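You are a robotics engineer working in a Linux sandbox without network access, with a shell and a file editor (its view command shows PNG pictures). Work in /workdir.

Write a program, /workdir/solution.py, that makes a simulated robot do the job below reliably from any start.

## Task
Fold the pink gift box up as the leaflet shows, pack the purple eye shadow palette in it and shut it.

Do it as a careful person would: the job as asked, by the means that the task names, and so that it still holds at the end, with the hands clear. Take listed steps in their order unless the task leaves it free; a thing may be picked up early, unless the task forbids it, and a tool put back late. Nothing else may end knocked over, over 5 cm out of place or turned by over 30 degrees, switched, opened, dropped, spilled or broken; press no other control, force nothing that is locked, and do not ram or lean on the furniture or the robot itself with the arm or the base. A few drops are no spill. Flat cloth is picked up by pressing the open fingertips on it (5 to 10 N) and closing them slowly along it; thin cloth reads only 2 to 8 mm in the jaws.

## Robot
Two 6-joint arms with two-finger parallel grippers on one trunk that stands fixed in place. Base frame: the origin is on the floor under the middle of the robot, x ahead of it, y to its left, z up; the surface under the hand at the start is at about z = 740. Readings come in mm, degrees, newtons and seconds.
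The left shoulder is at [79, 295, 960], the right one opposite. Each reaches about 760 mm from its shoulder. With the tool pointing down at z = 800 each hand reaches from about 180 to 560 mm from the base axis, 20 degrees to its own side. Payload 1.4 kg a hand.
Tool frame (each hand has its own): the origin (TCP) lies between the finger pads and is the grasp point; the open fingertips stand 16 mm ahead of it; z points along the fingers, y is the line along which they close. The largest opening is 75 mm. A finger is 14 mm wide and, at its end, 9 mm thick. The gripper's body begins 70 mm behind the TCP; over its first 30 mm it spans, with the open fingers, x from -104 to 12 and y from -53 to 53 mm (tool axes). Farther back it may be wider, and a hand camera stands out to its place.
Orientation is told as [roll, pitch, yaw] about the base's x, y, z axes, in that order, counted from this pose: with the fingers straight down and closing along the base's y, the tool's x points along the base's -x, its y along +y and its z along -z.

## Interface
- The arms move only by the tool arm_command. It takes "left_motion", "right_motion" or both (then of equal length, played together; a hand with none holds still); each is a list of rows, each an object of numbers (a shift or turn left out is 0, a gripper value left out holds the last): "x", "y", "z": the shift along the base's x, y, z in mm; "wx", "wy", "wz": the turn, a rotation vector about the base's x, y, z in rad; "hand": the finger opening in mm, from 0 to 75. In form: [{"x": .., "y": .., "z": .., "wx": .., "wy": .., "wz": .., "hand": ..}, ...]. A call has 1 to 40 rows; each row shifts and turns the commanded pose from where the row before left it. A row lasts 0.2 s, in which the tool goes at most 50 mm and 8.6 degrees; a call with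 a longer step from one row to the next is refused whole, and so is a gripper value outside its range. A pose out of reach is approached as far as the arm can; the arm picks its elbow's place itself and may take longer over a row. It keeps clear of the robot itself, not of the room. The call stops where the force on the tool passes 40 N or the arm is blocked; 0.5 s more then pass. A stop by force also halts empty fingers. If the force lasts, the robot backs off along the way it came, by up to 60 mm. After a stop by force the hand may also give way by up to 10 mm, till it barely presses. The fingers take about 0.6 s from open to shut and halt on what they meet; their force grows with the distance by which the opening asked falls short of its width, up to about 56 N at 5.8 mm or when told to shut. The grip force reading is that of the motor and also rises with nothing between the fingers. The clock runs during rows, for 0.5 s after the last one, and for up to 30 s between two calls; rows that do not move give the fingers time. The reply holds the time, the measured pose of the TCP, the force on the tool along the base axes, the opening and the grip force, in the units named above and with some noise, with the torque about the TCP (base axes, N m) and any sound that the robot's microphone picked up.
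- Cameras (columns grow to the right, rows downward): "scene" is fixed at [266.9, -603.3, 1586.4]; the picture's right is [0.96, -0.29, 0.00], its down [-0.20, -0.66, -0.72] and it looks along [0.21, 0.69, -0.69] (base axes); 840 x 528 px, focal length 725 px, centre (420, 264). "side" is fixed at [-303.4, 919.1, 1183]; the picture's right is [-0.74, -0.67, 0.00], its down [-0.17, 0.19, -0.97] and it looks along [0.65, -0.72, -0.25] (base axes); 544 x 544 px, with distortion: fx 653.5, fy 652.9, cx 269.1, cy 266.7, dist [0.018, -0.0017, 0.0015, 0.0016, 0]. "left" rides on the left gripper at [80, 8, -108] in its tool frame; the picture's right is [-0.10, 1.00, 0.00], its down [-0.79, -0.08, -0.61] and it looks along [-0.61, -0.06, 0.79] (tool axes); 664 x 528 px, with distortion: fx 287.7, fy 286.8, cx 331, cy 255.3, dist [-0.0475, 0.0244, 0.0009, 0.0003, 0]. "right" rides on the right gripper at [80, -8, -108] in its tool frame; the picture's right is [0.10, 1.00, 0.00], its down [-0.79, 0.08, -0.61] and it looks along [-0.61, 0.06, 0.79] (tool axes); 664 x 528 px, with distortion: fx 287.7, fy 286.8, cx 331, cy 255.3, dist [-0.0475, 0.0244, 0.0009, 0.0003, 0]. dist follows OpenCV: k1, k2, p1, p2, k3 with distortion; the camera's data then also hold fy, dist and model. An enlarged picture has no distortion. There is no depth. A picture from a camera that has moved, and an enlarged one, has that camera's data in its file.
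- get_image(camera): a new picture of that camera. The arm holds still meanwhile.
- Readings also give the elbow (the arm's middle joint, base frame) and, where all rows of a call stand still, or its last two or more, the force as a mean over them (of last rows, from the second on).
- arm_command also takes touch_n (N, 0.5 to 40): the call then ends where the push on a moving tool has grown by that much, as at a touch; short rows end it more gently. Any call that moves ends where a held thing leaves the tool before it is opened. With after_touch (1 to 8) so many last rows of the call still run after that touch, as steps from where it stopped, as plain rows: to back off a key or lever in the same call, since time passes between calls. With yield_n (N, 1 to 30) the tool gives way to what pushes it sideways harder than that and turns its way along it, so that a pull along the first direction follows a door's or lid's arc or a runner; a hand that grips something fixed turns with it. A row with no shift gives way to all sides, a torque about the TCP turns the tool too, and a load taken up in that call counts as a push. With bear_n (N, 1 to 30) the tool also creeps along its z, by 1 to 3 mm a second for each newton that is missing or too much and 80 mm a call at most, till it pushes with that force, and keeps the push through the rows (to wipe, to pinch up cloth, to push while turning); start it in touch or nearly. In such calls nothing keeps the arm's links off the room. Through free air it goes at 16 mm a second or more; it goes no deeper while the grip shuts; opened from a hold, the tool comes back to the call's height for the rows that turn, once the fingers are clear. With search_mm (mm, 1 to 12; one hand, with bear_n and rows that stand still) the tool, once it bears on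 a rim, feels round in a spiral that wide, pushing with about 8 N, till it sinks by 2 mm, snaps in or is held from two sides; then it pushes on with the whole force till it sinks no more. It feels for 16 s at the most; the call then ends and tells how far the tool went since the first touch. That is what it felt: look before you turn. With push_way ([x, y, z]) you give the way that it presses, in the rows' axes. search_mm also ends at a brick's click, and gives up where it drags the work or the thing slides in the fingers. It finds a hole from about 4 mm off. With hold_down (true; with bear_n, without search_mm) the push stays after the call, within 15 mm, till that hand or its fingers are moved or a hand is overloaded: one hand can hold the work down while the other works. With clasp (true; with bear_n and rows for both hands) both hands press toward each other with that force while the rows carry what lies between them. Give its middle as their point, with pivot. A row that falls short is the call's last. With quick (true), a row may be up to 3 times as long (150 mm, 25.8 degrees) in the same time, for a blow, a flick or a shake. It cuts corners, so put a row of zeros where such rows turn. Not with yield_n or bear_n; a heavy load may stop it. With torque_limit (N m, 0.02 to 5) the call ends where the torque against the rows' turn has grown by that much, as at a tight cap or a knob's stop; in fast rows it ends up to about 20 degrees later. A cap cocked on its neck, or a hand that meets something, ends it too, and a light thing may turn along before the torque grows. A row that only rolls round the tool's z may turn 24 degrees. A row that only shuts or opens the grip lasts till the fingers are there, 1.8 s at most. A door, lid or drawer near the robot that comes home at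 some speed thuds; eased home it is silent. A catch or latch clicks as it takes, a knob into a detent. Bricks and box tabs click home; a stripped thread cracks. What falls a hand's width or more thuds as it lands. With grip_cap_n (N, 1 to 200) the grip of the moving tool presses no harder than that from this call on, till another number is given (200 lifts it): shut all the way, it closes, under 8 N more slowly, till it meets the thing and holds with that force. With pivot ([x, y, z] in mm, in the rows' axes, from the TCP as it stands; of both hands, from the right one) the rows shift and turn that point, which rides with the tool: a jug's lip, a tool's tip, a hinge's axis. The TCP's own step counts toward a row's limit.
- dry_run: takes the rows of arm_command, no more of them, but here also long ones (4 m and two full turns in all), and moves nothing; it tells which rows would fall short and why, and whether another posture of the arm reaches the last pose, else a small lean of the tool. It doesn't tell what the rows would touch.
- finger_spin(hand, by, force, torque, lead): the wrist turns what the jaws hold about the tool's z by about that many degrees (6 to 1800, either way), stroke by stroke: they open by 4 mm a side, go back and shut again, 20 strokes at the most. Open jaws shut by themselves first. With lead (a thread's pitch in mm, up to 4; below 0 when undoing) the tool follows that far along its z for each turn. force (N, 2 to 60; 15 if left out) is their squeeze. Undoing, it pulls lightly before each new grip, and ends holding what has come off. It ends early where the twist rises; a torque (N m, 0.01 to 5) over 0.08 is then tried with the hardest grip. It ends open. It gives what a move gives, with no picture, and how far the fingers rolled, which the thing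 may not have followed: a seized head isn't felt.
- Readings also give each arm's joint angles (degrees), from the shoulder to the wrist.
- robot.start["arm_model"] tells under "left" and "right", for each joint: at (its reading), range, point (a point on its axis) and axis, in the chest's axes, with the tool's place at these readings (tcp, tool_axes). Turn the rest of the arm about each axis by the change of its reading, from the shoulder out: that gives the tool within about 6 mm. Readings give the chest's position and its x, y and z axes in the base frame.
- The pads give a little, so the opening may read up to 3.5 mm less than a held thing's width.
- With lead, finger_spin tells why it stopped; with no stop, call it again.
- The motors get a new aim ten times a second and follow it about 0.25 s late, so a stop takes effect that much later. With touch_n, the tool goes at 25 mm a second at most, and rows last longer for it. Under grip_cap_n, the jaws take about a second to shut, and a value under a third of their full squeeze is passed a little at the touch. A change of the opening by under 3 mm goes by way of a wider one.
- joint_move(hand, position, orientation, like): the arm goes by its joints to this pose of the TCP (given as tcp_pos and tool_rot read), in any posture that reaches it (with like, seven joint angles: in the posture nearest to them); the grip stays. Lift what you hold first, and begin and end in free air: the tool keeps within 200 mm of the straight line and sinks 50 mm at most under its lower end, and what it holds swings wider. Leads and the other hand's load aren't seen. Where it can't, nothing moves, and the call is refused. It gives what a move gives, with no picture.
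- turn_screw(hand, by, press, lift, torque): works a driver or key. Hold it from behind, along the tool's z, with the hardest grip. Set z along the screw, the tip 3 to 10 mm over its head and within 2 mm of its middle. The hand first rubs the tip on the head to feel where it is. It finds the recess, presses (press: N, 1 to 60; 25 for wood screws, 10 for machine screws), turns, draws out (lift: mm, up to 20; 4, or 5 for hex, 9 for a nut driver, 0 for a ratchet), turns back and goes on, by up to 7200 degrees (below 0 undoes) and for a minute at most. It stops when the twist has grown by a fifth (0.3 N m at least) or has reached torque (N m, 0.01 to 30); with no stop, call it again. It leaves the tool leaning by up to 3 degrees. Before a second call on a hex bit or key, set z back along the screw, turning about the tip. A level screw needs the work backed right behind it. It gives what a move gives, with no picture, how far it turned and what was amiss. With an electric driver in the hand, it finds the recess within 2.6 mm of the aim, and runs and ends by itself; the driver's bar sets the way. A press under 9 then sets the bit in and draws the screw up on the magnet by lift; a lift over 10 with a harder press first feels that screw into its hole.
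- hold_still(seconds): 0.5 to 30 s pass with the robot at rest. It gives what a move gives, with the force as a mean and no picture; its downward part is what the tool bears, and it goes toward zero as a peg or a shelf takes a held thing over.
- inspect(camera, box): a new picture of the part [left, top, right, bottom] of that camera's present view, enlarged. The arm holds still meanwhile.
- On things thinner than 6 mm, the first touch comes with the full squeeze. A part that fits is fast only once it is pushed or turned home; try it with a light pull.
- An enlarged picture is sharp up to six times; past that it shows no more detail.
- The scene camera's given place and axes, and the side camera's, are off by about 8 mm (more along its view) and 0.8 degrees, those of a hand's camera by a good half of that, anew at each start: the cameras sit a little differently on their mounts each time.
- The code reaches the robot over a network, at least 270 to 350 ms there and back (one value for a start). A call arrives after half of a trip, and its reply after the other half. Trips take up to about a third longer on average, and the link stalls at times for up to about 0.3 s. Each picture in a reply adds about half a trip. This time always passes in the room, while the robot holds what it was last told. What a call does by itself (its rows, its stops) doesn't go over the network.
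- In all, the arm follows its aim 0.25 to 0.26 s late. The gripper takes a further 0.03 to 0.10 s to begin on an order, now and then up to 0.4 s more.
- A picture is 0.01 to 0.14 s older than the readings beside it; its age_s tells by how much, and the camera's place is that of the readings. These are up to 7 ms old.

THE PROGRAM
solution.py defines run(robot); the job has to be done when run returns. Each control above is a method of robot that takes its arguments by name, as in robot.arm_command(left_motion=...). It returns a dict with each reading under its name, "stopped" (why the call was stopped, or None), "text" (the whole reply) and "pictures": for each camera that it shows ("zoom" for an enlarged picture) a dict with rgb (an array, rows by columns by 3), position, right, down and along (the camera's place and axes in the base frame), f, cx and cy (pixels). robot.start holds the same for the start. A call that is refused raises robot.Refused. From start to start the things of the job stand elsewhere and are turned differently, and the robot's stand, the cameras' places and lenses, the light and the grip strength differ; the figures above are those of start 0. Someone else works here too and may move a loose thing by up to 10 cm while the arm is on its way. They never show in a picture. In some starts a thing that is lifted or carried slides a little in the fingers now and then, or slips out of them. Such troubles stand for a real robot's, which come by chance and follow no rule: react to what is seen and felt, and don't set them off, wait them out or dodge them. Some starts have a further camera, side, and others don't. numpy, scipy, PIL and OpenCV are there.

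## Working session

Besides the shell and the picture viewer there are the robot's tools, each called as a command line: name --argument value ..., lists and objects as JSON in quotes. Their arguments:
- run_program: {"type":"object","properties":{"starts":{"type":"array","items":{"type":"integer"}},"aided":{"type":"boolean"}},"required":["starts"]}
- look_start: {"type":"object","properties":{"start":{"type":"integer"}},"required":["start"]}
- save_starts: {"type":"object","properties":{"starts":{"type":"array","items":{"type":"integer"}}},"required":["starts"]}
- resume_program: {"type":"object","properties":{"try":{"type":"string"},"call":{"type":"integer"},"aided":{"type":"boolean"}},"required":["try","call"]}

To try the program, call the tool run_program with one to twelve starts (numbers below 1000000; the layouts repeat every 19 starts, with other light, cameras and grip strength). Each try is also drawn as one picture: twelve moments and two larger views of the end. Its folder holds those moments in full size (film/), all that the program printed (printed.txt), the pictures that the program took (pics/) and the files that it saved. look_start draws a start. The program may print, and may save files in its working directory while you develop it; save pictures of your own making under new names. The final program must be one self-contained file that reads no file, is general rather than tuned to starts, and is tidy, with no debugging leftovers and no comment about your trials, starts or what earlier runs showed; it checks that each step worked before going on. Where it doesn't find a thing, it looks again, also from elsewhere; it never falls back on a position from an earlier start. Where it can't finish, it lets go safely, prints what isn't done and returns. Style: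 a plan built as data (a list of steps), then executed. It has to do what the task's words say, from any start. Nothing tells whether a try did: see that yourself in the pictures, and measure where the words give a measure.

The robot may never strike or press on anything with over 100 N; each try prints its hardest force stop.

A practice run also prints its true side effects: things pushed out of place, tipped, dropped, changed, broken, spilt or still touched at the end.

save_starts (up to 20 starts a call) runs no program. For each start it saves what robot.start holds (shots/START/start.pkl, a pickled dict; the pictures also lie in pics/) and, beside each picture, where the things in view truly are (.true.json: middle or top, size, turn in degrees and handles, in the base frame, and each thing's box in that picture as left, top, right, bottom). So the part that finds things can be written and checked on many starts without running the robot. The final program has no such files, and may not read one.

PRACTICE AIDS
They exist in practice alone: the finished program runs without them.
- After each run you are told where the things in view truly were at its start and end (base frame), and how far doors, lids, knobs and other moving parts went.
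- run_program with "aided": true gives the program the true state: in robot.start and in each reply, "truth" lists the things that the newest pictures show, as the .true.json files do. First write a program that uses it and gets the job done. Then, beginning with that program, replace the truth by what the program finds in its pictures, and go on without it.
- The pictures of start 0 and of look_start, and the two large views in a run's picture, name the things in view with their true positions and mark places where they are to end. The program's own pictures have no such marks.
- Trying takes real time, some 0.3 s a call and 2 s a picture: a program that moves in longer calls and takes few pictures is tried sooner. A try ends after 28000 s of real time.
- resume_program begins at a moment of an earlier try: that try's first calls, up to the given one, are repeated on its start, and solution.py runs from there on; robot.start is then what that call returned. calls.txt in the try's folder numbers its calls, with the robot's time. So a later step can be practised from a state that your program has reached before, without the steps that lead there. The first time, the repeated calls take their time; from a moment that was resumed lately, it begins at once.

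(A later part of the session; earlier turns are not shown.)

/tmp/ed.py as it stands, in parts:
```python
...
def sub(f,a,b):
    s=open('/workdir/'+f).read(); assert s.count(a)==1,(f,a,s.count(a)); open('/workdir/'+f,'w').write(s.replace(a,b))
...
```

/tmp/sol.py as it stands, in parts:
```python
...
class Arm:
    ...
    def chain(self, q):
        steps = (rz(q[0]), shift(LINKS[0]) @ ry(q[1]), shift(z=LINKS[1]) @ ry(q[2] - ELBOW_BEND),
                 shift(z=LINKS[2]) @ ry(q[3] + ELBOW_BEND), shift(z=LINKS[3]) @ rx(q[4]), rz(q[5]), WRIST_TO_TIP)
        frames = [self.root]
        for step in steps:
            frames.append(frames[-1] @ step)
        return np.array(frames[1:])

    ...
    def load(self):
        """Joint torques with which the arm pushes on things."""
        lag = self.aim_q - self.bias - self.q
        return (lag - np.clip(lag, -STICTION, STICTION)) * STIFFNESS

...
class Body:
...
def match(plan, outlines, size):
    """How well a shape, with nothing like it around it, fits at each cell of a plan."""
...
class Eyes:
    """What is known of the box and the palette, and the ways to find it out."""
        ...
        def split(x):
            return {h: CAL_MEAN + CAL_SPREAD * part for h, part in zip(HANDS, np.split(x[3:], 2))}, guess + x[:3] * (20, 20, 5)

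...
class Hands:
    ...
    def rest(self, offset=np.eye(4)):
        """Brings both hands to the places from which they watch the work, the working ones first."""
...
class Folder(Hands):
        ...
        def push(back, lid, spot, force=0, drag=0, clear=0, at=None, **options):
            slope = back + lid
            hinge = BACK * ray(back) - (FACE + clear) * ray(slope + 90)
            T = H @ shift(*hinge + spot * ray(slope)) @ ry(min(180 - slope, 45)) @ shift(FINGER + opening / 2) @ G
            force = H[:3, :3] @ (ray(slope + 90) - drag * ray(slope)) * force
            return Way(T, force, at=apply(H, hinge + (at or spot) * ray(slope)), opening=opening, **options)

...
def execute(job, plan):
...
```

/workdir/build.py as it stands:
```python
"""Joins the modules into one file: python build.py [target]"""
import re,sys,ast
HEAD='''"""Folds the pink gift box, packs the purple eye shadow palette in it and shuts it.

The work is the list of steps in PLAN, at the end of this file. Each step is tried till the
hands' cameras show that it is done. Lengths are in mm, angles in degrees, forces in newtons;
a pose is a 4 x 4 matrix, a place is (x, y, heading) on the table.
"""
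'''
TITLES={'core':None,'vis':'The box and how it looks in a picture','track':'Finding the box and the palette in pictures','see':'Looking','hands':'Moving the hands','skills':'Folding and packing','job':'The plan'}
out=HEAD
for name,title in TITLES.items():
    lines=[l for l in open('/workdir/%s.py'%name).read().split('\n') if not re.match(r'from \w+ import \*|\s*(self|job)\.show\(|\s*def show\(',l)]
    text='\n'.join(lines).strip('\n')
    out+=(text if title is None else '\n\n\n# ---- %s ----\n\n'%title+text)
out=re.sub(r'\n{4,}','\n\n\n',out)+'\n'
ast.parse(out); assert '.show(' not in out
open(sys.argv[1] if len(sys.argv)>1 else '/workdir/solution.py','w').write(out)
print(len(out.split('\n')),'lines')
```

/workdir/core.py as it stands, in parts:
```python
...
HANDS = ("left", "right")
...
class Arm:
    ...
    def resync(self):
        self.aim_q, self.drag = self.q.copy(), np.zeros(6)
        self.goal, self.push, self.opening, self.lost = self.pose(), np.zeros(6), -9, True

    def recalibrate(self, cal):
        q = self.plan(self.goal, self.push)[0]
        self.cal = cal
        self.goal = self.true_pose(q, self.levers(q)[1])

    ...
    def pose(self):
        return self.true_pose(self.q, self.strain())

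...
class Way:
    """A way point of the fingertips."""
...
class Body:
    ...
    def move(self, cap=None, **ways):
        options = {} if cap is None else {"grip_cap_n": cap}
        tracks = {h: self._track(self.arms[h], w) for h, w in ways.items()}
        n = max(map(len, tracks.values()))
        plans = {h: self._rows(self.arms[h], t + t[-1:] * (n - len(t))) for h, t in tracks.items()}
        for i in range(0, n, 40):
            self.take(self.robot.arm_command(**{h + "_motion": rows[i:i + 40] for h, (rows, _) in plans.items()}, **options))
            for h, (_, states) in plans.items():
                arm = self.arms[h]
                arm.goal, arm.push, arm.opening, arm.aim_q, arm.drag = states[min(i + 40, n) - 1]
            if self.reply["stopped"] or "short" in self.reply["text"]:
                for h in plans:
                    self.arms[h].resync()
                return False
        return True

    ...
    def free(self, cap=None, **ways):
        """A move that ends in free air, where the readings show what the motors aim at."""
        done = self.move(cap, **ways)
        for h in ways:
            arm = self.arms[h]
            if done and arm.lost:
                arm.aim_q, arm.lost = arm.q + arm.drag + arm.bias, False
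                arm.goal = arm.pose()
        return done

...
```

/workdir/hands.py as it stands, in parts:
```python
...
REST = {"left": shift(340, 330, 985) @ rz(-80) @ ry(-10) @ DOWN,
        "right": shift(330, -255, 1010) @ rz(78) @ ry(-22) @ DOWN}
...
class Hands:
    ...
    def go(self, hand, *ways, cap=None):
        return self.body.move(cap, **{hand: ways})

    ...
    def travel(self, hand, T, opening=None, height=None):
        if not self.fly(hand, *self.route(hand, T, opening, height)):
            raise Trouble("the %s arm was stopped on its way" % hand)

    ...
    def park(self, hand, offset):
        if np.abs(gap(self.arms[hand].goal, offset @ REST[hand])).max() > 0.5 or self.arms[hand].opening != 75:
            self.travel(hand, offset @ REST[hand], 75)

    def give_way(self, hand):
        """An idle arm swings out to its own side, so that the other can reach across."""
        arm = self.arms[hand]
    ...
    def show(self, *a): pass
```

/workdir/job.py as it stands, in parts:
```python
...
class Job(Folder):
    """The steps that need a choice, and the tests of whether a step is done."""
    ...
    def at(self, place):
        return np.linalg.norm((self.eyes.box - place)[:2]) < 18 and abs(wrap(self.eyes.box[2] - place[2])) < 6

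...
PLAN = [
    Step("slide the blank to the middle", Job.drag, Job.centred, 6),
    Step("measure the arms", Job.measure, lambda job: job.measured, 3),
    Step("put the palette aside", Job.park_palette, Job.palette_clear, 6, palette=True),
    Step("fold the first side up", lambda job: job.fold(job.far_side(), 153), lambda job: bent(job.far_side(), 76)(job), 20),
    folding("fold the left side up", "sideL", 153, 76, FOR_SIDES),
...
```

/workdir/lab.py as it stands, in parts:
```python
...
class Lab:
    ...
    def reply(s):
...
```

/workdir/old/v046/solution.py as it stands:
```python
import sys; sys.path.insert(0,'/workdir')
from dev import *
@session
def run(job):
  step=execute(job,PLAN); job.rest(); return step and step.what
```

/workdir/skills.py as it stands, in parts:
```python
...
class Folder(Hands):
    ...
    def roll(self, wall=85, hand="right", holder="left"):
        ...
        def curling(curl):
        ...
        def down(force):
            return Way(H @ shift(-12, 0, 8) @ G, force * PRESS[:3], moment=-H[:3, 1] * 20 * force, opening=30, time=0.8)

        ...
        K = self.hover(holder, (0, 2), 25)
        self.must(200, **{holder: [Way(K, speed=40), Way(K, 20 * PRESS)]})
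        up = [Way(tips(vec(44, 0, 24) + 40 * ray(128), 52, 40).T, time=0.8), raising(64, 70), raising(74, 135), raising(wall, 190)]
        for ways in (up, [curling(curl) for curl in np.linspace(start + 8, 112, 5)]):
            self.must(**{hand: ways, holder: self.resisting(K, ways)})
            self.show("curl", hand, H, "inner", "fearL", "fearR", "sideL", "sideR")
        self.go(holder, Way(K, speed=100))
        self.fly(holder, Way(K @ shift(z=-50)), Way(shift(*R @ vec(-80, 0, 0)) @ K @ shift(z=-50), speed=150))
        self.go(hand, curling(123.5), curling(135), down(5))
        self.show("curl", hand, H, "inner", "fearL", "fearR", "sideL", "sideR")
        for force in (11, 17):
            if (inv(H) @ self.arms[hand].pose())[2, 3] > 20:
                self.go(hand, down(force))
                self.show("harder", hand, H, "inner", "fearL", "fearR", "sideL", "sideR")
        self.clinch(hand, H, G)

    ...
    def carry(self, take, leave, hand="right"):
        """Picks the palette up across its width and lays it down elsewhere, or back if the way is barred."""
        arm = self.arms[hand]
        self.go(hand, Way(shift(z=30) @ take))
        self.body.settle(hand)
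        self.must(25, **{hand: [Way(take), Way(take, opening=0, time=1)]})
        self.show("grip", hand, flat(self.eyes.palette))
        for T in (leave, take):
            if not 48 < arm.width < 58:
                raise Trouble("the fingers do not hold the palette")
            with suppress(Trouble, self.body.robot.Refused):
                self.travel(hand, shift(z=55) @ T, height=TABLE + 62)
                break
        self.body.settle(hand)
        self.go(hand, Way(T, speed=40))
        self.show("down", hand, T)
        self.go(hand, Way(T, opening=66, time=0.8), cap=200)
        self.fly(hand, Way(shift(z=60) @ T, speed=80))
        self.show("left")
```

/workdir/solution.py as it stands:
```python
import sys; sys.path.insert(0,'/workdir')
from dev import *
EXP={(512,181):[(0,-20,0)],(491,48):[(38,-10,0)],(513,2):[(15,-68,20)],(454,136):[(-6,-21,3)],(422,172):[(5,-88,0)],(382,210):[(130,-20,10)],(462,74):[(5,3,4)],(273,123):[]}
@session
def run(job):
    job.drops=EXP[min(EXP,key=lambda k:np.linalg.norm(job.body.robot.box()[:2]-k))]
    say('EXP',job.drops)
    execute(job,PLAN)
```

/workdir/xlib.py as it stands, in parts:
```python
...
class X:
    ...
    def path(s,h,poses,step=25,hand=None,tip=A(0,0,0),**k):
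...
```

```bash
cd /workdir; cat > /tmp/replay.py <<'E'
import sys,pickle
sys.path.insert(0,'/workdir')
from job import *
np.set_printoptions(suppress=True,precision=1,linewidth=220)
class End(Exception): pass
class Rep:
    class Refused(Exception): pass
    def __init__(s,log,c): s.log,s.c=log,c; s.start=next(log[k][1] for k in range(c,0,-1) if 'left_tcp_pos' in log[k][1]); s.rec=[]
    def __getattr__(s,n):
        def f(**k):
            s.c+=1
            if s.log[s.c][0]!=n or n in('get_image','inspect'): raise End
            s.last=(n,k); return s.log[s.c][1]
        return f
def restore(d,c):
    d='/workdir/runs/'+d; log=pickle.load(open(d+'/log.pkl','rb')); st=pickle.load(open(d+'/states.pkl','rb'))
    a,e,T,j,cl=pickle.loads(st[c]); r=Rep(log,c); b=Body(r); ey=Eyes(b); job=Job(b,ey); ey.__dict__.update(e); job.__dict__.update({k:v for k,v in j.items() if k not in('drops',)})
    for h in HANDS: b.arms[h].__dict__.update(a[h])
    return job,r
def resid(arm): return gap(arm.chain(arm.aim_q-arm.drag-arm.bias)[6],arm.chain(arm.q)[6])
if __name__=='__main__':
    job,r=restore(sys.argv[1],int(sys.argv[2])); h=sys.argv[3]; mv=Body.move
    def move(s,cap=None,**w):
        out=mv(s,cap,**w)
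        if h in w:
            arm=s.arms[h]; rows=r.last[1][h+'_motion']
            print(r.c,len(rows),'goal',arm.goal[:3,3].round(),'push',arm.push[:3],'res',resid(arm),'dq',(arm.q-arm.aim_q).round(2),'F',r.log[r.c][1][h+'_ft_force'],str(s.reply['stopped'] or '')[:40],[l[:60] for l in s.reply['text'].split('\n') if not l.startswith(('left','right','chest','clock','stop'))])
        return out
    Body.move=move
    print('start',resid(job.arms[h]))
    try: eval(sys.argv[4]); job.rest()
    except End: print('end',r.c)
E
for c in 410 420 430 440 460; do python /tmp/replay.py 057_start161 $c left "job.fold('wingL',160)"; done
```

```text
start [ 1.9  1.  -3.8  0.1 -1.4  0.3]
411 28 goal [312. 223. 752.] push [0. 0. 0.] res [ 0.   3.2 -2.2  0.2  1.1  0.4] dq [ 0.8  0.8 -1.2  1.2  0.   0.4] F [-0.7, -0.2, 1.9]  []
412 7 goal [312. 223. 741.] push [  0.   0. -12.] res [27.5 -8.8 14.3 -3.2 -3.8  0.4] dq [ 0.7 -2.  -3.1  0.5  2.9  0.6] F [-3.9, 2.1, 21.6]  []
413 9 goal [315. 222. 742.] push [  0.   0. -16.] res [ 43.  -13.5  17.   -4.4  -6.6   0.6] dq [ 0.7 -2.7 -3.4 -1.3  3.9  0.7] F [-2.0, 2.4, 24.6]  []
414 6 goal [315. 222. 742.] push [  3.   -0.2 -23. ] res [ 33.4 -19.3  21.8  -6.3  -4.5  -0.1] dq [ 0.6 -3.2 -3.5  1.4  5.8  1.5] F [-3.7, 2.0, 30.2]  []
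415 10 goal [315. 222. 754.] push [  3.   -0.2 -22. ] res [ -7.  -12.5  29.7  -4.9   4.   -0.2] dq [ 0.4 -2.4 -2.9  8.6  4.6  2. ] F [-3.6, 0.2, 21.4]  []
416 10 goal [334. 225. 748.] push [0. 0. 0.] res [-21.7   0.3  12.5  -0.7   6.3  -0.8] dq [ 0.1  0.2 -1.1  7.2  0.6  1.4] F [-4.4, 1.5, 7.4]  []
417 5 goal [296. 224. 797.] push [0. 0. 0.] res [ 0.7  2.1 -6.9  0.1  0.7  0.2] dq [ 0.6  2.2 -0.4 -0.8 -0.1  0.5] F [2.9, 0.4, -0.7]  []
418 26 goal [340. 330. 985.] push [0. 0. 0.] res [ 1.5  0.9 -4.  -0.1 -1.3  0.2] dq [ 0.2 -0.7  2.1 -2.3  0.1 -0. ] F [-2.7, 0.8, -3.9]  []
start [ 1.5  0.9 -4.  -0.1 -1.3  0.2]
421 28 goal [313. 222. 752.] push [0. 0. 0.] res [-2.   0.9 -6.4  0.3  1.2  0.1] dq [ 0.1  1.5 -0.7  0.1 -0.1  0.1] F [-2.1, 0.8, 2.0]  []
422 7 goal [313. 222. 741.] push [  0.   0. -12.] res [ 26.1 -10.7  14.   -3.6  -3.9   0.5] dq [ 0.6 -2.1 -2.5  0.   3.3  0.4] F [-2.1, 2.0, 21.2]  []
423 9 goal [316. 222. 742.] push [  0.   0. -16.] res [ 44.6 -15.5  16.9  -4.6  -6.8   0.9] dq [ 0.5 -2.5 -3.6 -1.4  4.1  0.2] F [-3.2, 1.4, 23.2]  []
424 6 goal [316. 222. 742.] push [  3.   -0.2 -23. ] res [ 35.6 -20.5  21.7  -6.5  -4.8   0.1] dq [ 0.5 -3.  -3.6  1.1  6.1  1.3] F [-3.5, 0.8, 28.6]  []
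425 10 goal [318. 222. 754.] push [  3.   -0.2 -22. ] res [ -3.  -14.4  29.3  -5.6   3.4   0. ] dq [ 0.5 -2.2 -3.2  8.1  5.3  2.1] F [-2.6, -0.9, 17.2]  []
426 10 goal [337. 223. 748.] push [0. 0. 0.] res [-21.4   1.   11.6  -0.7   6.3  -0.6] dq [ 0.3  0.4 -1.2  7.3  0.7  1.2] F [-3.2, 1.3, 9.3]  []
427 5 goal [297. 224. 797.] push [0. 0. 0.] res [ 1.7  3.4 -6.7  0.3  0.9  0.5] dq [ 0.8  2.4 -0.8 -0.4 -0.1  0.4] F [3.8, -1.0, -1.8]  []
428 26 goal [340. 330. 985.] push [0. 0. 0.] res [-0.   2.9 -5.6  0.2 -1.2  0.7] dq [ 0.5 -0.9  2.7 -2.7 -0.2 -0.2] F [-0.3, -0.1, -0.6]  []
start [-0.   2.9 -5.6  0.2 -1.2  0.7]
431 28 goal [315. 223. 752.] push [0. 0. 0.] res [-0.6  2.2 -5.5  0.2  1.2  0.3] dq [ 0.5  1.5 -1.   0.4  0.   0.2] F [-1.5, 0.9, 2.1]  []
432 7 goal [315. 223. 741.] push [  0.   0. -12.] res [ 28.4 -10.1  14.2  -3.6  -3.8   0.2] dq [ 0.8 -1.7 -3.2  0.4  3.4  0.9] F [-6.3, 2.7, 23.4]  []
433 9 goal [318. 223. 742.] push [  0.   0. -16.] res [ 45.4 -14.8  16.7  -4.9  -6.8   0.7] dq [ 0.8 -2.3 -3.8 -1.5  4.4  0.7] F [-1.9, 1.9, 24.0]  []
434 6 goal [318. 223. 742.] push [  3.   -0.2 -23. ] res [ 37.1 -20.5  21.9  -6.7  -5.    0. ] dq [ 0.7 -3.  -3.7  0.9  6.2  1.5] F [-4.0, 1.0, 28.2]  []
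435 10 goal [320. 223. 754.] push [  3.   -0.2 -22. ] res [ -3.3 -15.1  29.7  -5.3   3.7  -0.1] dq [ 0.2 -2.1 -3.5  8.5  5.1  2. ] F [0.7, 0.2, 20.8]  []
436 10 goal [338. 223. 748.] push [0. 0. 0.] res [-20.3   1.7  11.4  -0.7   6.4  -0.5] dq [ 0.4  0.7 -1.6  7.3  0.6  1.4] F [-1.7, 1.1, 8.1]  []
437 5 goal [299. 225. 797.] push [0. 0. 0.] res [ 2.7  4.8 -6.   0.1  0.8  0.4] dq [ 1.2  2.4 -1.  -0.3  0.   0.9] F [1.7, 1.0, -1.1]  []
438 26 goal [340. 330. 985.] push [0. 0. 0.] res [ 3.2  3.8 -4.8  0.1 -1.3  0.4] dq [ 0.6 -0.3  1.9 -2.6 -0.2  0.1] F [0.7, 0.5, 0.4]  []
start [ 3.2  3.8 -4.8  0.1 -1.3  0.4]
441 28 goal [316. 224. 752.] push [0. 0. 0.] res [ 0.8  2.8 -5.9  0.4  1.1  0.1] dq [ 0.5  1.8 -1.3  0.4 -0.2  0.5] F [-2.1, 1.2, 2.2]  []
442 7 goal [316. 224. 741.] push [  0.   0. -12.] res [29.  -8.4 14.1 -3.2 -4.   0.4] dq [ 0.8 -1.9 -3.1  0.2  2.9  0.7] F [-3.5, 1.8, 21.6]  []
443 9 goal [319. 223. 742.] push [  0.   0. -16.] res [ 46.1 -12.3  16.8  -4.6  -7.    0.9] dq [ 1.1 -2.4 -3.7 -1.6  4.1  0.8] F [-3.4, -0.2, 23.3]  []
444 6 goal [319. 223. 742.] push [  3.   -0.2 -23. ] res [ 38.1 -18.3  22.   -6.5  -5.2   0.3] dq [ 1.  -3.  -3.7  0.9  6.   1.5] F [-4.6, 0.6, 30.6]  []
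445 10 goal [322. 223. 754.] push [  3.   -0.2 -22. ] res [  1.1 -13.2  28.6  -5.5   2.5  -0.1] dq [ 0.7 -2.3 -3.3  7.4  5.1  2.4] F [0.9, -0.4, 21.5]  []
446 10 goal [342. 226. 747.] push [0. 0. 0.] res [-21.3   0.8  11.6  -0.9   6.4  -0.7] dq [ 0.3  0.5 -1.5  7.5  0.8  1.4] F [-3.5, 1.0, 8.2]  []
447 5 goal [300. 225. 797.] push [0. 0. 0.] res [ 2.9  3.  -6.7  0.4  1.   0.4] dq [ 0.7  2.7 -1.2 -0.2 -0.1  0.3] F [0.7, 0.1, -1.7]  []
448 26 goal [340. 330. 985.] push [0. 0. 0.] res [ 1.7  4.5 -6.5  0.1 -1.3  0.4] dq [ 0.8 -0.6  2.6 -2.9 -0.1  0.3] F [0.1, -0.7, 0.1]  []
start [ 0.5  4.4 -6.8  0.2 -1.1  0.3]
461 9 goal [328. 224. 788.] push [0. 0. 0.] res [-0.2  5.3 -6.3 -0.3 -0.8  0.4] dq [ 1.1 -0.5  1.8 -2.5  0.1  0.7] F [0.5, 0.8, 1.1]  []
462 12 goal [328. 224. 745.] push [  1.   -0.1 -17.4] res [34.8  8.1 17.3  2.4 -8.3  0.2] dq [ 0.8 -4.5 -0.5 -2.1 -5.5 -0.1] F [-2.1, 0.3, 23.6]  []
463 30 goal [357. 221. 749.] push [  1.   -0.1 -15. ] res [-19.9  18.   31.8   4.3   4.2   0.6] dq [ 0.4 -3.8  0.6  8.1 -2.5 -1.2] F [-3.1, -0.8, 17.3]  []
465 8 goal [336. 223. 755.] push [  1.   -0.1 -15. ] res [-4.  13.4 24.7  3.3  0.2  1.1] dq [ 0.7 -3.5  0.2  4.6 -2.6 -1.3] F [-0.1, 0.4, 17.5]  []
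466 7 goal [336. 223. 755.] push [0. 0. 0.] res [-0.9  5.5 -1.1  0.1 -0.7  0.5] dq [ 0.9 -0.6  1.6 -1.6 -0.2  0.3] F [0.5, -1.6, 0.7]  []
467 3 goal [351. 222. 800.] push [0. 0. 0.] res [ 1.4  3.5 -4.3 -0.3 -1.2  0.3] dq [ 0.5 -0.3  1.9 -2.4 -0.1  0.1] F [-1.5, 0.1, -1.4]  []
468 8 goal [340. 330. 985.] push [0. 0. 0.] res [ 3.6  5.2 -3.5  0.2 -1.2  0.5] dq [ 0.9 -0.1  1.3 -2.1 -0.2  0.3] F [0.3, -0.9, -0.7]  []
```

```bash
cd /workdir; cat > /tmp/res2.py <<'E'
import sys,pickle,glob
sys.path.insert(0,'/workdir'); sys.path.insert(0,'/tmp')
from replay import *
for d in sorted(glob.glob('/workdir/runs/05[457]*_start*')):
    log=pickle.load(open(d+'/log.pkl','rb')); st=pickle.load(open(d+'/states.pkl','rb')); last=0; segs=[[]]
    for c in sorted(st)[1:]:
        a=pickle.loads(st[c])[0]; stops=[k for k in range(last+1,c+1) if log[k][1].get('stopped')]; last=c
        if stops: segs.append([])
        row=[]
        for h in HANDS:
            arm=Arm.__new__(Arm); arm.__dict__.update(a[h]); row.append(resid(arm)[:3])
        segs[-1].append(row)
    for i,h in enumerate(HANDS):
        print(d[-3:],h[0],' '.join('%d:(%s)%s'%(len(s),' '.join('%.0f'%v for v in np.mean(s,0)[i]),'~%.1f'%np.linalg.norm(np.std(s,0)[i]) if len(s)>3 else '') for s in segs if len(s)>1)[:230])
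E
python /tmp/res2.py
```

```text
103 l 6:(0 0 1)~1.7 20:(1 -0 -1)~1.4 7:(2 0 -2)~1.1 10:(1 1 -0)~1.1
103 r 6:(-1 0 0)~1.3 20:(0 3 -0)~1.2 7:(-2 -2 -0)~0.7 10:(-1 -2 -0)~1.5
108 l 9:(-1 1 1)~1.5 12:(0 -0 1)~1.2 2:(0 1 -1) 4:(-2 1 -0)~0.9 11:(2 -0 0)~1.2
108 r 9:(-1 0 -0)~1.2 12:(-1 2 1)~1.2 2:(-1 1 -1) 4:(-1 1 -1)~0.1 11:(0 2 -1)~1.4
114 l 21:(-1 1 -0)~2.0 4:(-0 0 0)~1.2 14:(1 2 0)~1.0
114 r 21:(-1 -0 -1)~2.2 4:(-0 0 1)~1.1 14:(0 1 1)~1.0
116 l 23:(-1 0 1)~1.7 4:(2 0 3)~1.3 4:(-1 -0 1)~1.9 11:(1 0 1)~1.8
116 r 23:(-1 0 -1)~1.6 4:(1 2 -0)~0.7 4:(1 1 -0)~0.0 11:(1 1 -1)~1.1
117 l 4:(-1 -0 -0)~1.0 16:(0 -1 0)~1.9 2:(-2 1 -3) 14:(1 -0 -2)~1.6
117 r 4:(-1 -2 -0)~1.2 16:(-1 -2 -1)~1.6 2:(0 1 -0) 14:(1 1 0)~1.2
118 l 22:(0 -1 -0)~1.1 3:(1 -1 -1) 3:(-0 -0 1) 2:(1 -1 0) 9:(0 0 1)~1.1
118 r 22:(-1 0 -1)~1.1 3:(-2 1 -0) 3:(-3 1 -1) 2:(-3 1 -1) 9:(-3 1 -1)~0.9
119 l 21:(0 -1 -0)~1.5 3:(1 -1 -2) 3:(-1 -1 1) 12:(1 1 0)~1.9
119 r 21:(-1 0 -0)~1.3 3:(-1 1 0) 3:(-1 0 -1) 12:(-1 1 -1)~1.0
120 l 10:(-1 -1 1)~1.1 14:(-0 1 -1)~1.4 18:(1 2 -4)~1.4
120 r 10:(-2 0 -1)~1.2 14:(-3 -1 1)~1.2 18:(1 1 1)~0.7
121 l 18:(0 -1 -0)~1.0 6:(-0 -1 -0)~0.8 6:(1 -1 -2)~1.2 14:(-1 0 0)~1.0
121 r 18:(-1 1 -1)~1.0 6:(-1 2 -2)~1.5 6:(-0 -0 1)~0.6 14:(1 -1 2)~1.1
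123 l 24:(-1 -1 1)~1.1 6:(-1 0 1)~0.5 3:(-2 1 1) 14:(3 -0 1)~1.0
123 r 24:(-0 0 -0)~1.0 6:(-0 1 2)~0.8 3:(-1 1 2) 14:(-0 2 1)~1.1
124 l 5:(0 -0 1)~0.7 18:(1 -1 -1)~1.4 7:(3 1 -3)~1.1 14:(0 1 -0)~1.4
124 r 5:(-1 0 -0)~0.8 18:(-0 2 -1)~1.4 7:(-2 0 -0)~0.6 14:(-2 0 -0)~1.3
125 l 19:(-1 -2 1)~1.9 4:(-1 3 1)~2.2 2:(-0 1 2) 5:(-1 -0 -0)~2.4 12:(0 -2 0)~1.4
125 r 19:(-2 -1 -0)~1.6 4:(1 0 0)~2.1 2:(-1 -1 0) 5:(-1 -1 0)~0.1 12:(0 -1 0)~1.8
126 l 22:(-1 0 -0)~1.3 3:(-0 1 -3) 4:(-3 1 1)~1.0 15:(2 -1 -1)~1.0
126 r 22:(-1 -0 -1)~1.0 3:(-1 0 1) 4:(-2 -0 1)~0.1 15:(-1 -0 1)~1.0
128 l 23:(-1 -1 0)~1.7 4:(-2 -1 -2)~0.8 3:(-1 -1 1) 14:(-0 -2 -2)~1.4
128 r 23:(-1 0 -0)~1.9 4:(-1 1 -1)~1.1 3:(-0 -1 -0) 14:(0 -0 -1)~1.3
129 l 6:(-2 -1 -0)~0.8 18:(-0 -2 1)~1.5 2:(-0 -2 0) 18:(-1 0 -0)~0.9
129 r 6:(-1 -0 -1)~1.3 18:(-0 -0 1)~1.6 2:(-1 1 1) 18:(-1 1 1)~1.3
131 l 23:(-1 0 -0)~1.3 6:(-1 0 -3)~1.0 10:(0 -1 0)~1.0
131 r 23:(-1 1 -0)~1.2 6:(-0 0 1)~0.5 10:(-1 0 1)~1.0
152 l 22:(1 1 1)~2.0 2:(2 3 -3) 4:(-1 3 1)~1.5 12:(1 -1 2)~1.9
152 r 22:(-1 1 -0)~2.0 2:(-1 2 2) 4:(-1 2 1)~0.2 12:(-0 2 1)~1.4
154 l 6:(-1 -0 0)~0.9 18:(-0 -1 -1)~1.1 21:(-0 -1 -5)~1.6
154 r 6:(-1 -0 0)~0.6 18:(-0 0 -0)~1.5 21:(-1 0 1)~1.0
155 l 5:(-1 -1 -0)~1.1 18:(-0 1 2)~1.5 2:(-0 3 0) 4:(-1 1 0)~0.9 10:(1 0 -1)~1.1
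155 r 5:(-1 -0 0)~0.7 18:(-2 -1 -0)~1.3 2:(-0 0 0) 4:(-0 0 1)~0.0 10:(-0 0 0)~1.0
156 l 21:(-0 -1 0)~1.6 5:(0 0 -2)~0.8 3:(-2 -2 1) 12:(2 -1 2)~1.3
156 r 21:(-1 1 -1)~1.3 5:(-0 2 1)~0.9 3:(1 2 1) 12:(1 2 1)~1.2
161 l 5:(-1 -1 0)~0.5 14:(0 -1 0)~2.3 3:(0 -0 -1) 4:(-2 3 -0)~1.3 16:(1 3 -5)~2.6 2:(-1 -2 -0) 8:(-1 -2 1)~1.5 6:(-2 -2 -2)~1.5
161 r 5:(-0 0 0)~2.5 14:(-1 2 -3)~1.5 3:(2 1 -4) 4:(-1 -2 0)~1.6 16:(-1 1 1)~0.5 2:(-1 1 1) 8:(-0 2 0)~1.4 6:(-0 -0 1)~1.4
165 l 5:(-1 -1 0)~0.7 12:(0 -0 -0)~1.5 6:(-0 -0 2)~1.3 2:(-1 0 1) 3:(-3 -0 2) 13:(1 1 -1)~1.1
165 r 5:(-1 0 -0)~1.2 12:(-1 2 -1)~1.4 6:(-2 3 -2)~1.1 2:(-1 1 3) 3:(-2 2 2) 13:(-0 2 2)~1.2
168 l 24:(-0 -0 1)~1.3 2:(0 2 -4) 2:(0 4 -7) 2:(4 5 -7) 2:(4 5 -12) 2:(5 6 -14) 2:(5 7 -16) 3:(7 4 -17)
168 r 24:(-1 0 -1)~1.2 2:(-1 1 3) 2:(0 2 2) 2:(-0 2 2) 2:(-0 1 1) 2:(-1 1 3) 2:(-0 2 3) 3:(-1 1 1)
170 l 6:(-0 -1 -1)~0.8 18:(1 2 0)~1.8 7:(2 3 -0)~1.2 2:(1 0 0) 9:(0 1 1)~1.0
170 r 6:(-1 -1 -0)~0.5 18:(-1 -1 -0)~1.4 7:(-1 -0 2)~0.6 2:(-1 -1 2) 9:(-1 -1 2)~1.2
```

```bash
cd /workdir; mkdir -p old/ctx16 && cp core.py vis.py track.py see.py hands.py skills.py job.py old/ctx16/; cat > /tmp/e1.py <<'E'
import sys; sys.path.insert(0,'/tmp')
from ed import *
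sub('/workdir/core.py','''                for h in plans:
                    self.arms[h].resync()
                return False''','''                for h in HANDS if self.reply["stopped"] else plans:
                    self.arms[h].resync()
                return False''')
sub('/workdir/core.py','''    def recalibrate(self, cal):''','''    def trim(self, share):
        """In free air the readings show what the motors aim at: corrects the reckoned aim by a share of its error."""
        self.aim_q = self.aim_q + share * (self.q + self.drag + self.bias - self.aim_q)

    def recalibrate(self, cal):''')
sub('/workdir/core.py','''                arm.aim_q, arm.lost = arm.q + arm.drag + arm.bias, False
                arm.goal = arm.pose()''','''                arm.trim(1)
                arm.goal, arm.lost = arm.pose(), False''')
sub('/workdir/core.py','''"""A move that ends in free air, where the readings show what the motors aim at."""''','''"""A move that ends in free air, where an arm that was stopped finds its aim again."""''')
sub('/workdir/hands.py','''            self.travel(hand, offset @ REST[hand], 75)

    def give_way''','''            self.travel(hand, offset @ REST[hand], 75)
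            self.arms[hand].trim(0.4)

    def give_way''')
sub('/workdir/hands.py','''            with suppress(Trouble, self.body.robot.Refused):
                self.go(hand, Way(arm.goal, arm.push, opening=min(75, arm.width + 22), time=0.6), Way(T, speed=100), cap=200)''','''            opening = min(75, arm.width + 22) if arm.width > 0.7 else None
            with suppress(Trouble, self.body.robot.Refused):
                self.go(hand, Way(arm.goal, arm.push, opening=opening, time=0.6), Way(T, speed=100), cap=200)''')
sub('/workdir/skills.py','''        self.go(hand, curling(123.5), curling(135), down(5))
        self.show("curl", hand, H, "inner", "fearL", "fearR", "sideL", "sideR")
        for force in (11, 17):''','''        self.go(hand, down(8))
        self.show("curl", hand, H, "inner", "fearL", "fearR", "sideL", "sideR")
        for force in (12, 17):''')
E
cat /tmp/ed.py; python /tmp/e1.py; diff old/ctx16/core.py core.py; python - <<'E'
import pickle,glob,collections
C=collections.Counter()
import re
for f in glob.glob('/workdir/runs/05[0-7]*/log.pkl'):
    for c,(n,r,a) in pickle.load(open(f,'rb')).items():
        if n=='arm_command':
            for l in r['text'].split('\n'):
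                if l and not l.startswith(('left_','right_','chest','clock','stops so')) and 'joints allow' not in l: C[re.sub(r'[-\d.]+','#',l)[:230]]+=1
for k,v in C.most_common(): print(v,k)
E
```

```text
import re
def sub(f,a,b):
    s=open('/workdir/'+f).read(); assert s.count(a)==1,(f,a,s.count(a)); open('/workdir/'+f,'w').write(s.replace(a,b))
def between(f,a,z,b):
    s=open('/workdir/'+f).read(); i=s.index(a); k=s.index(z,i) if z else len(s); open('/workdir/'+f,'w').write(s[:i]+b+s[k:])
107 stopped in row # (right hand): the held thing left the tool; the commanded pose is now the measured one
63 right hand out of reach, approached as far as the arm can: row # (row #: the arm would meet the other arm; short by # mm and # degrees)
60 stopped in row # (left hand): the force on the tool passed its limit at # N (the readings are from after the stop); the commanded pose is now the measured one
33 heard: click, click
24 stopped in row # (left hand): the arm was blocked (hand on something outside); the commanded pose is now the measured one
9 stopped in row # (right hand): the force on the tool passed its limit at # N (the readings are from after the stop); the commanded pose is now the measured one
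8 stopped in row # (left hand): the held thing left the tool; the commanded pose is now the measured one
7 stopped in row # (left hand): the arm was blocked; the commanded pose is now the measured one
2 left hand out of reach, approached as far as the arm can: row # (row #: the arm can't take that pose from this posture; short by # mm and # degrees)Traceback (most recent call last):
  File "/tmp/e1.py", line 3, in <module>
    sub('/workdir/core.py','''                for h in plans:
    ~~~^^^^^^^^^^^^^^^^^^^^^^^^^^^^^^^^^^^^^^^^^^^^^^^^^^^^^^
                        self.arms[h].resync()
                        ^^^^^^^^^^^^^^^^^^^^^
                    return False''','''                for h in HANDS if self.reply["stopped"] else plans:
                    ^^^^^^^^^^^^^^^^^^^^^^^^^^^^^^^^^^^^^^^^^^^^^^^^^^^^^^^^^^^^^^^^^^^^^^^^^^^^^^^^^^^^^^
                        self.arms[h].resync()
                        ^^^^^^^^^^^^^^^^^^^^^
                    return False''')
                    ^^^^^^^^^^^^^^^^
  File "/tmp/ed.py", line 3, in sub
    s=open('/workdir/'+f).read(); assert s.count(a)==1,(f,a,s.count(a)); open('/workdir/'+f,'w').write(s.replace(a,b))
      ~~~~^^^^^^^^^^^^^^^
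FileNotFoundError: [Errno 2] No such file or directory: '/workdir//workdir/core.py'
```

```bash
cd /workdir; sed -i "s#'/workdir/\(core\|hands\|skills\).py'#'\1.py'#" /tmp/e1.py; python /tmp/e1.py; diff old/ctx16/core.py core.py; python - <<'E'
import glob,re,collections
C=collections.defaultdict(list)
for f in sorted(glob.glob('/workdir/runs/05[0-7]*/say.txt')):
    step=''; prev=''
    for l in open(f):
        m=re.match(r'\d+ (step (.*?)( None)?|move .*)$',l.strip())
        if m: step=m[1] if m[1].startswith('step') else 'move'; prev=''
        elif 'NOTE' in l and 'click' not in l: C[(step[:40],prev,re.sub(r'[-\d.]+','#',l.strip())[7:100])].append(f.split('/')[3][-3:])
        else:
            m=re.match(r'\s+\d+ (\w+)',l)
            if m: prev=m[1]
for k,v in sorted(C.items()): print(len(v),k,sorted(set(v))[:6])
E
```

```text
152a153,156
>     def trim(self, share):
>         """In free air the readings show what the motors aim at: corrects the reckoned aim by a share of its error."""
>         self.aim_q = self.aim_q + share * (self.q + self.drag + self.bias - self.aim_q)
> 
308c312
<                 for h in plans:
---
>                 for h in HANDS if self.reply["stopped"] else plans:
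325c329
<         """A move that ends in free air, where the readings show what the motors aim at."""
---
>         """A move that ends in free air, where an arm that was stopped finds its aim again."""
330,331c334,335
<                 arm.aim_q, arm.lost = arm.q + arm.drag + arm.bias, False
<                 arm.goal = arm.pose()
---
>                 arm.trim(1)
>                 arm.goal, arm.lost = arm.pose(), False
6 ('step crease the flap', '', "['stopped in row # (left hand): the force on the tool passed its limit at # N (the readings a") ['118', '125', '161', '170', 't67', 't74']
2 ('step crease the flap', 'roll', '["left hand out of reach, approached as far as the arm can: row # (row #: the arm can\'t take ') ['116', '154']
36 ('step crease the left wing', '', "['stopped in row # (left hand): the force on the tool passed its limit at # N (the readings a") ['108', '116', '117', '118', '119', '123']
7 ('step crease the right wing', '', "['stopped in row # (left hand): the force on the tool passed its limit at # N (the readings a") ['121', '123', '131', '161', 't58', 't62']
21 ('step crease the right wing', 'shut', "['stopped in row # (left hand): the arm was blocked (hand on something outside); the commande") ['103', '108', '116', '118', '119', '123']
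3 ('step crease the right wing', 'shut', "['stopped in row # (left hand): the arm was blocked; the commanded pose is now the measured o") ['152', '170', 't71']
1 ('step crease the right wing', 'shut', "['stopped in row # (left hand): the force on the tool passed its limit at # N (the readings a") ['161']
5 ('step fold the first side up', '', "['stopped in row # (left hand): the force on the tool passed its limit at # N (the readings a") ['103', '129', '155', '170']
2 ('step fold the first side up', 'roll', "['stopped in row # (left hand): the force on the tool passed its limit at # N (the readings a") ['161', 't70']
3 ('step fold the first side up', 'shut', "['stopped in row # (left hand): the arm was blocked (hand on something outside); the commande") ['117', '155', 't60']
4 ('step fold the first side up', 'shut', "['stopped in row # (left hand): the arm was blocked; the commanded pose is now the measured o") ['124', '154', '165', 't67']
2 ('step fold the left side up', '', "['stopped in row # (left hand): the force on the tool passed its limit at # N (the readings a") ['108', '120']
1 ('step fold the right side up', '', "['stopped in row # (left hand): the force on the tool passed its limit at # N (the readings a") ['t65']
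1 ('step put the palette aside', '', "['stopped in row # (right hand): the force on the tool passed its limit at # N (the readings ") ['t60']
4 ('step raise the front wall', '', "['stopped in row # (right hand): the force on the tool passed its limit at # N (the readings ") ['114', '125', '161', 't62']
39 ('step roll the front wall over the ears a', 'clinch', "['right hand out of reach, approached as far as the arm can: row # (row #: the arm would meet") ['t65']
12 ('step roll the front wall over the ears a', 'curl', "['right hand out of reach, approached as far as the arm can: row # (row #: the arm would meet") ['t65']
3 ('step roll the front wall over the ears a', 'curl', "['stopped in row # (right hand): the force on the tool passed its limit at # N (the readings ") ['118', '168', 't65']
12 ('step roll the front wall over the ears a', 'harder', "['right hand out of reach, approached as far as the arm can: row # (row #: the arm would meet") ['t65']
1 ('step roll the front wall over the ears a', 'harder', "['stopped in row # (right hand): the force on the tool passed its limit at # N (the readings ") ['168']
```

```bash
cd /workdir; cp stub.py old/stub_drops.py; cat > stub.py <<'E'
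import sys; sys.path.insert(0,'/workdir')
from dev import *
@session
def run(job):
    execute(job,PLAN)
E
cp stub.py solution.py; export OMP_NUM_THREADS=1; sed -n 1,60p ghost.py | cut -c1-200
```

```text
"""kinematic rehearsal of the skills (development only)"""
from dev import *
ST=pickle.load(open('/workdir/shots/10/start.pkl','rb'))
class R0:
    start=ST; Refused=Trouble; calls=0
    class T0(dict):
        def __missing__(s,k): return {'now':0}
    T=T0()
    def box(s): return vec(0,0,0)
    def dry_run(s,**k): return dict(text='')
class Ghost(Body):
    def move(s,cap=None,**ways):
        for h,w in ways.items():
            arm=s.arms[h]; _,st=s._rows(arm,s._track(arm,w))
            for T,_,_,want,_ in st:
                m=np.minimum(want-Q_LOW,Q_HIGH-want); k=m.argmin()
                if m[k]<s.least[0]: s.least=(m[k],h[0]+str(k+1))
            arm.goal,arm.push,arm.opening,arm.aim_q,arm.drag=st[-1]; arm.q=arm.plan(arm.goal,arm.push)[0]; arm.width=s.w
        return True
    def wait(s,t): pass
    def settle(s,*a,**k): pass
class G(Job):
    def travel(s,hand,T,opening=None):
        s.route(hand,T,opening); arm=s.arms[hand]; arm.goal=T; arm.push=np.zeros(6); arm.aim_q=arm.q=arm.plan(T,arm.push)[0]
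        if arm.q is None: raise Trouble('x')
def rehearse(act,box,ang,w=56,pal=None,cal=None):
    b=Ghost(R0()); b.least=(99,''); b.w=w; e=Eyes(b); e.box=vec(*box); e.angles=ang; e.palette=pal; j=G(b,e)
    for h in HANDS:
        if cal: b.arms[h].cal=cal[h]
        b.arms[h].goal=REST[h]
    try: act(j)
    except Trouble as x: return -9,str(x)[:9]
    return b.least
def table(name,act,p,ang,xs=(-20,0,20),ys=(-25,0,25),yaws=(-10,0,10),**k):
    print(name,p,'rows y',ys,'groups yaw',yaws,'cols x',xs)
    for dy in ys: print('  ',' | '.join(' '.join('%3.0f%-2s'%(lambda r:(r[0],r[1] if r[0]>-9 else '--'))(rehearse(act,p+vec(dx,dy,dw),ang,**k)) for dx in xs) for dw in yaws))
```

```bash
cd /workdir; export OMP_NUM_THREADS=1; python /tmp/replay.py 057_start168 318 right "job.roll()" | cut -c1-200; python build.py /tmp/sol_test.py; python -m pyflakes /tmp/sol_test.py 2>&1 | head
```

```text
start [ 0.5 -0.9 -1.5 -0.   0.2 -0.1]
319 17 goal [364. -64. 782.] push [0. 0. 0.] res [ 1.2 -0.9 -1.7  0.2  0.1 -0.4] dq [-0.4  0.1 -0.1 -0.6 -0.   0.2] F [-0.1, -0.7, 2.0]  []
320 1 goal [364. -64. 782.] push [0. 0. 0.] res [-2.2  0.7 -1.7 -0.   0.7  0. ] dq [-0.2  0.4 -0.1 -0.5 -0.1  0.4] F [1.9, -0.9, -1.5]  []
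321 1 goal [364. -64. 782.] push [0. 0. 0.] res [ 1.7 -0.2 -1.   0.2 -0.1 -0.2] dq [-0.1  0.4 -0.3 -0.2 -0.1  0.3] F [1.1, 0.5, -1.1]  []
322 1 goal [364. -64. 782.] push [0. 0. 0.] res [-2.3  0.7 -2.4 -0.   0.6 -0.1] dq [-0.1  0.4 -0.1 -0.7 -0.1  0.4] F [-2.0, -0.5, 0.5]  []
325 16 goal [369.   4. 786.] push [ 0.5  5.6 -1.6] res [ -0.6 -10.7 -10.2  -2.1   1.6  -1.4] dq [-1.1  0.2  0.6  1.9  1.1 -0.6] F [-1.1, -5.3, 1.8]  []
326 15 goal [370.   8. 775.] push [-0.  -0.4 -8.7] res [14.6 27.8 33.5  7.8 -2.  -0.3] dq [-0.3 -3.4 -1.5 -1.5 -5.4  0.4] F [-1.7, -1.2, 10.0]  []
329 4 goal [369.   1. 744.] push [0. 0. 0.] res [0. 0. 0. 0. 0. 0.] dq [0. 0. 0. 0. 0. 0.] F [1.4, 1.8, -0.8] stopped in row 10 (right hand): the held []
330 4 goal [369.   4. 748.] push [0. 0. 0.] res [-0.6 -0.9 -3.8  0.2  0.  -0.1] dq [-0.1  0.4  0.6 -0.7 -0.   0.1] F [2.0, 1.2, -0.1]  []
331 4 goal [369.   1. 748.] push [0. 0. 0.] res [-1.5 -0.3 -3.8  0.1 -0.1 -0.1] dq [ 0.2  0.2  0.8 -0.9  0.2  0.4] F [-0.8, 0.6, -0.6]  []
332 4 goal [369.  -1. 748.] push [0. 0. 0.] res [-2.  -0.2 -3.7 -0.  -0.1 -0.1] dq [ 0.2  0.3  0.8 -0.8  0.2  0.4] F [0.4, 1.0, 0.0]  []
333 4 goal [369.  -1. 748.] push [0. 0. 0.] res [-1.8 -0.1 -3.3 -0.  -0.2 -0.1] dq [ 0.3  0.2  0.8 -0.8  0.2  0.4] F [0.5, 1.0, 0.4]  []
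334 4 goal [369.  -1. 748.] push [0. 0. 0.] res [-1.4  0.1 -3.3  0.1 -0.2 -0.1] dq [ 0.2  0.2  0.8 -0.9  0.2  0.4] F [1.5, 1.9, -0.7]  []
335 4 goal [369.  -1. 748.] push [0. 0. 0.] res [-1.5  0.1 -3.3  0.1 -0.2 -0.1] dq [ 0.2  0.2  0.9 -0.9  0.2  0.4] F [0.8, 0.8, 0.1]  []
336 4 goal [369.  -1. 748.] push [0. 0. 0.] res [-1.5  0.1 -3.3  0.1 -0.2 -0.1] dq [ 0.2  0.2  0.8 -0.9  0.2  0.4] F [1.2, 0.0, 0.1]  []
337 4 goal [369.   1. 748.] push [0. 0. 0.] res [-1.6  0.4 -1.4  0.1 -0.2  0.1] dq [ 0.1 -0.3  1.2 -1.   0.2  0.1] F [0.6, 0.4, 0.4]  []
338 5 goal [369.   1. 748.] push [0. 0. 0.] res [-0.4  0.8 -0.2  0.2 -0.3  0. ] dq [ 0.1 -0.3  0.8 -0.7  0.1  0.1] F [-1.5, -1.0, 0.3]  []
339 6 goal [369.   1. 818.] push [0. 0. 0.] res [-1.2 -1.2 -3.3 -0.1  0.1 -0.1] dq [ 0.1  0.2  1.1 -0.9  0.1  0.2] F [0.5, -0.8, -0.7]  []
340 18 goal [ 330. -255. 1010.] push [0. 0. 0.] res [ 0.1  1.3  1.9  0.2 -0.2 -0.3] dq [ 0.2  0.1 -0.5 -0.1 -0.   0.6] F [-1.1, 0.7, -0.9]  []
1801 lines
python3.13: No module named pyflakes
```

```bash
cd /workdir; python - <<'E'
import sys; sys.path.insert(0,'/tmp')
from ed import *
sub('skills.py','moment=-H[:3, 1] * 20 * force, opening=30, time=0.8)','moment=-H[:3, 1] * 20 * force, opening=30, time=1.4)')
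E
```

```text
(no output)
```

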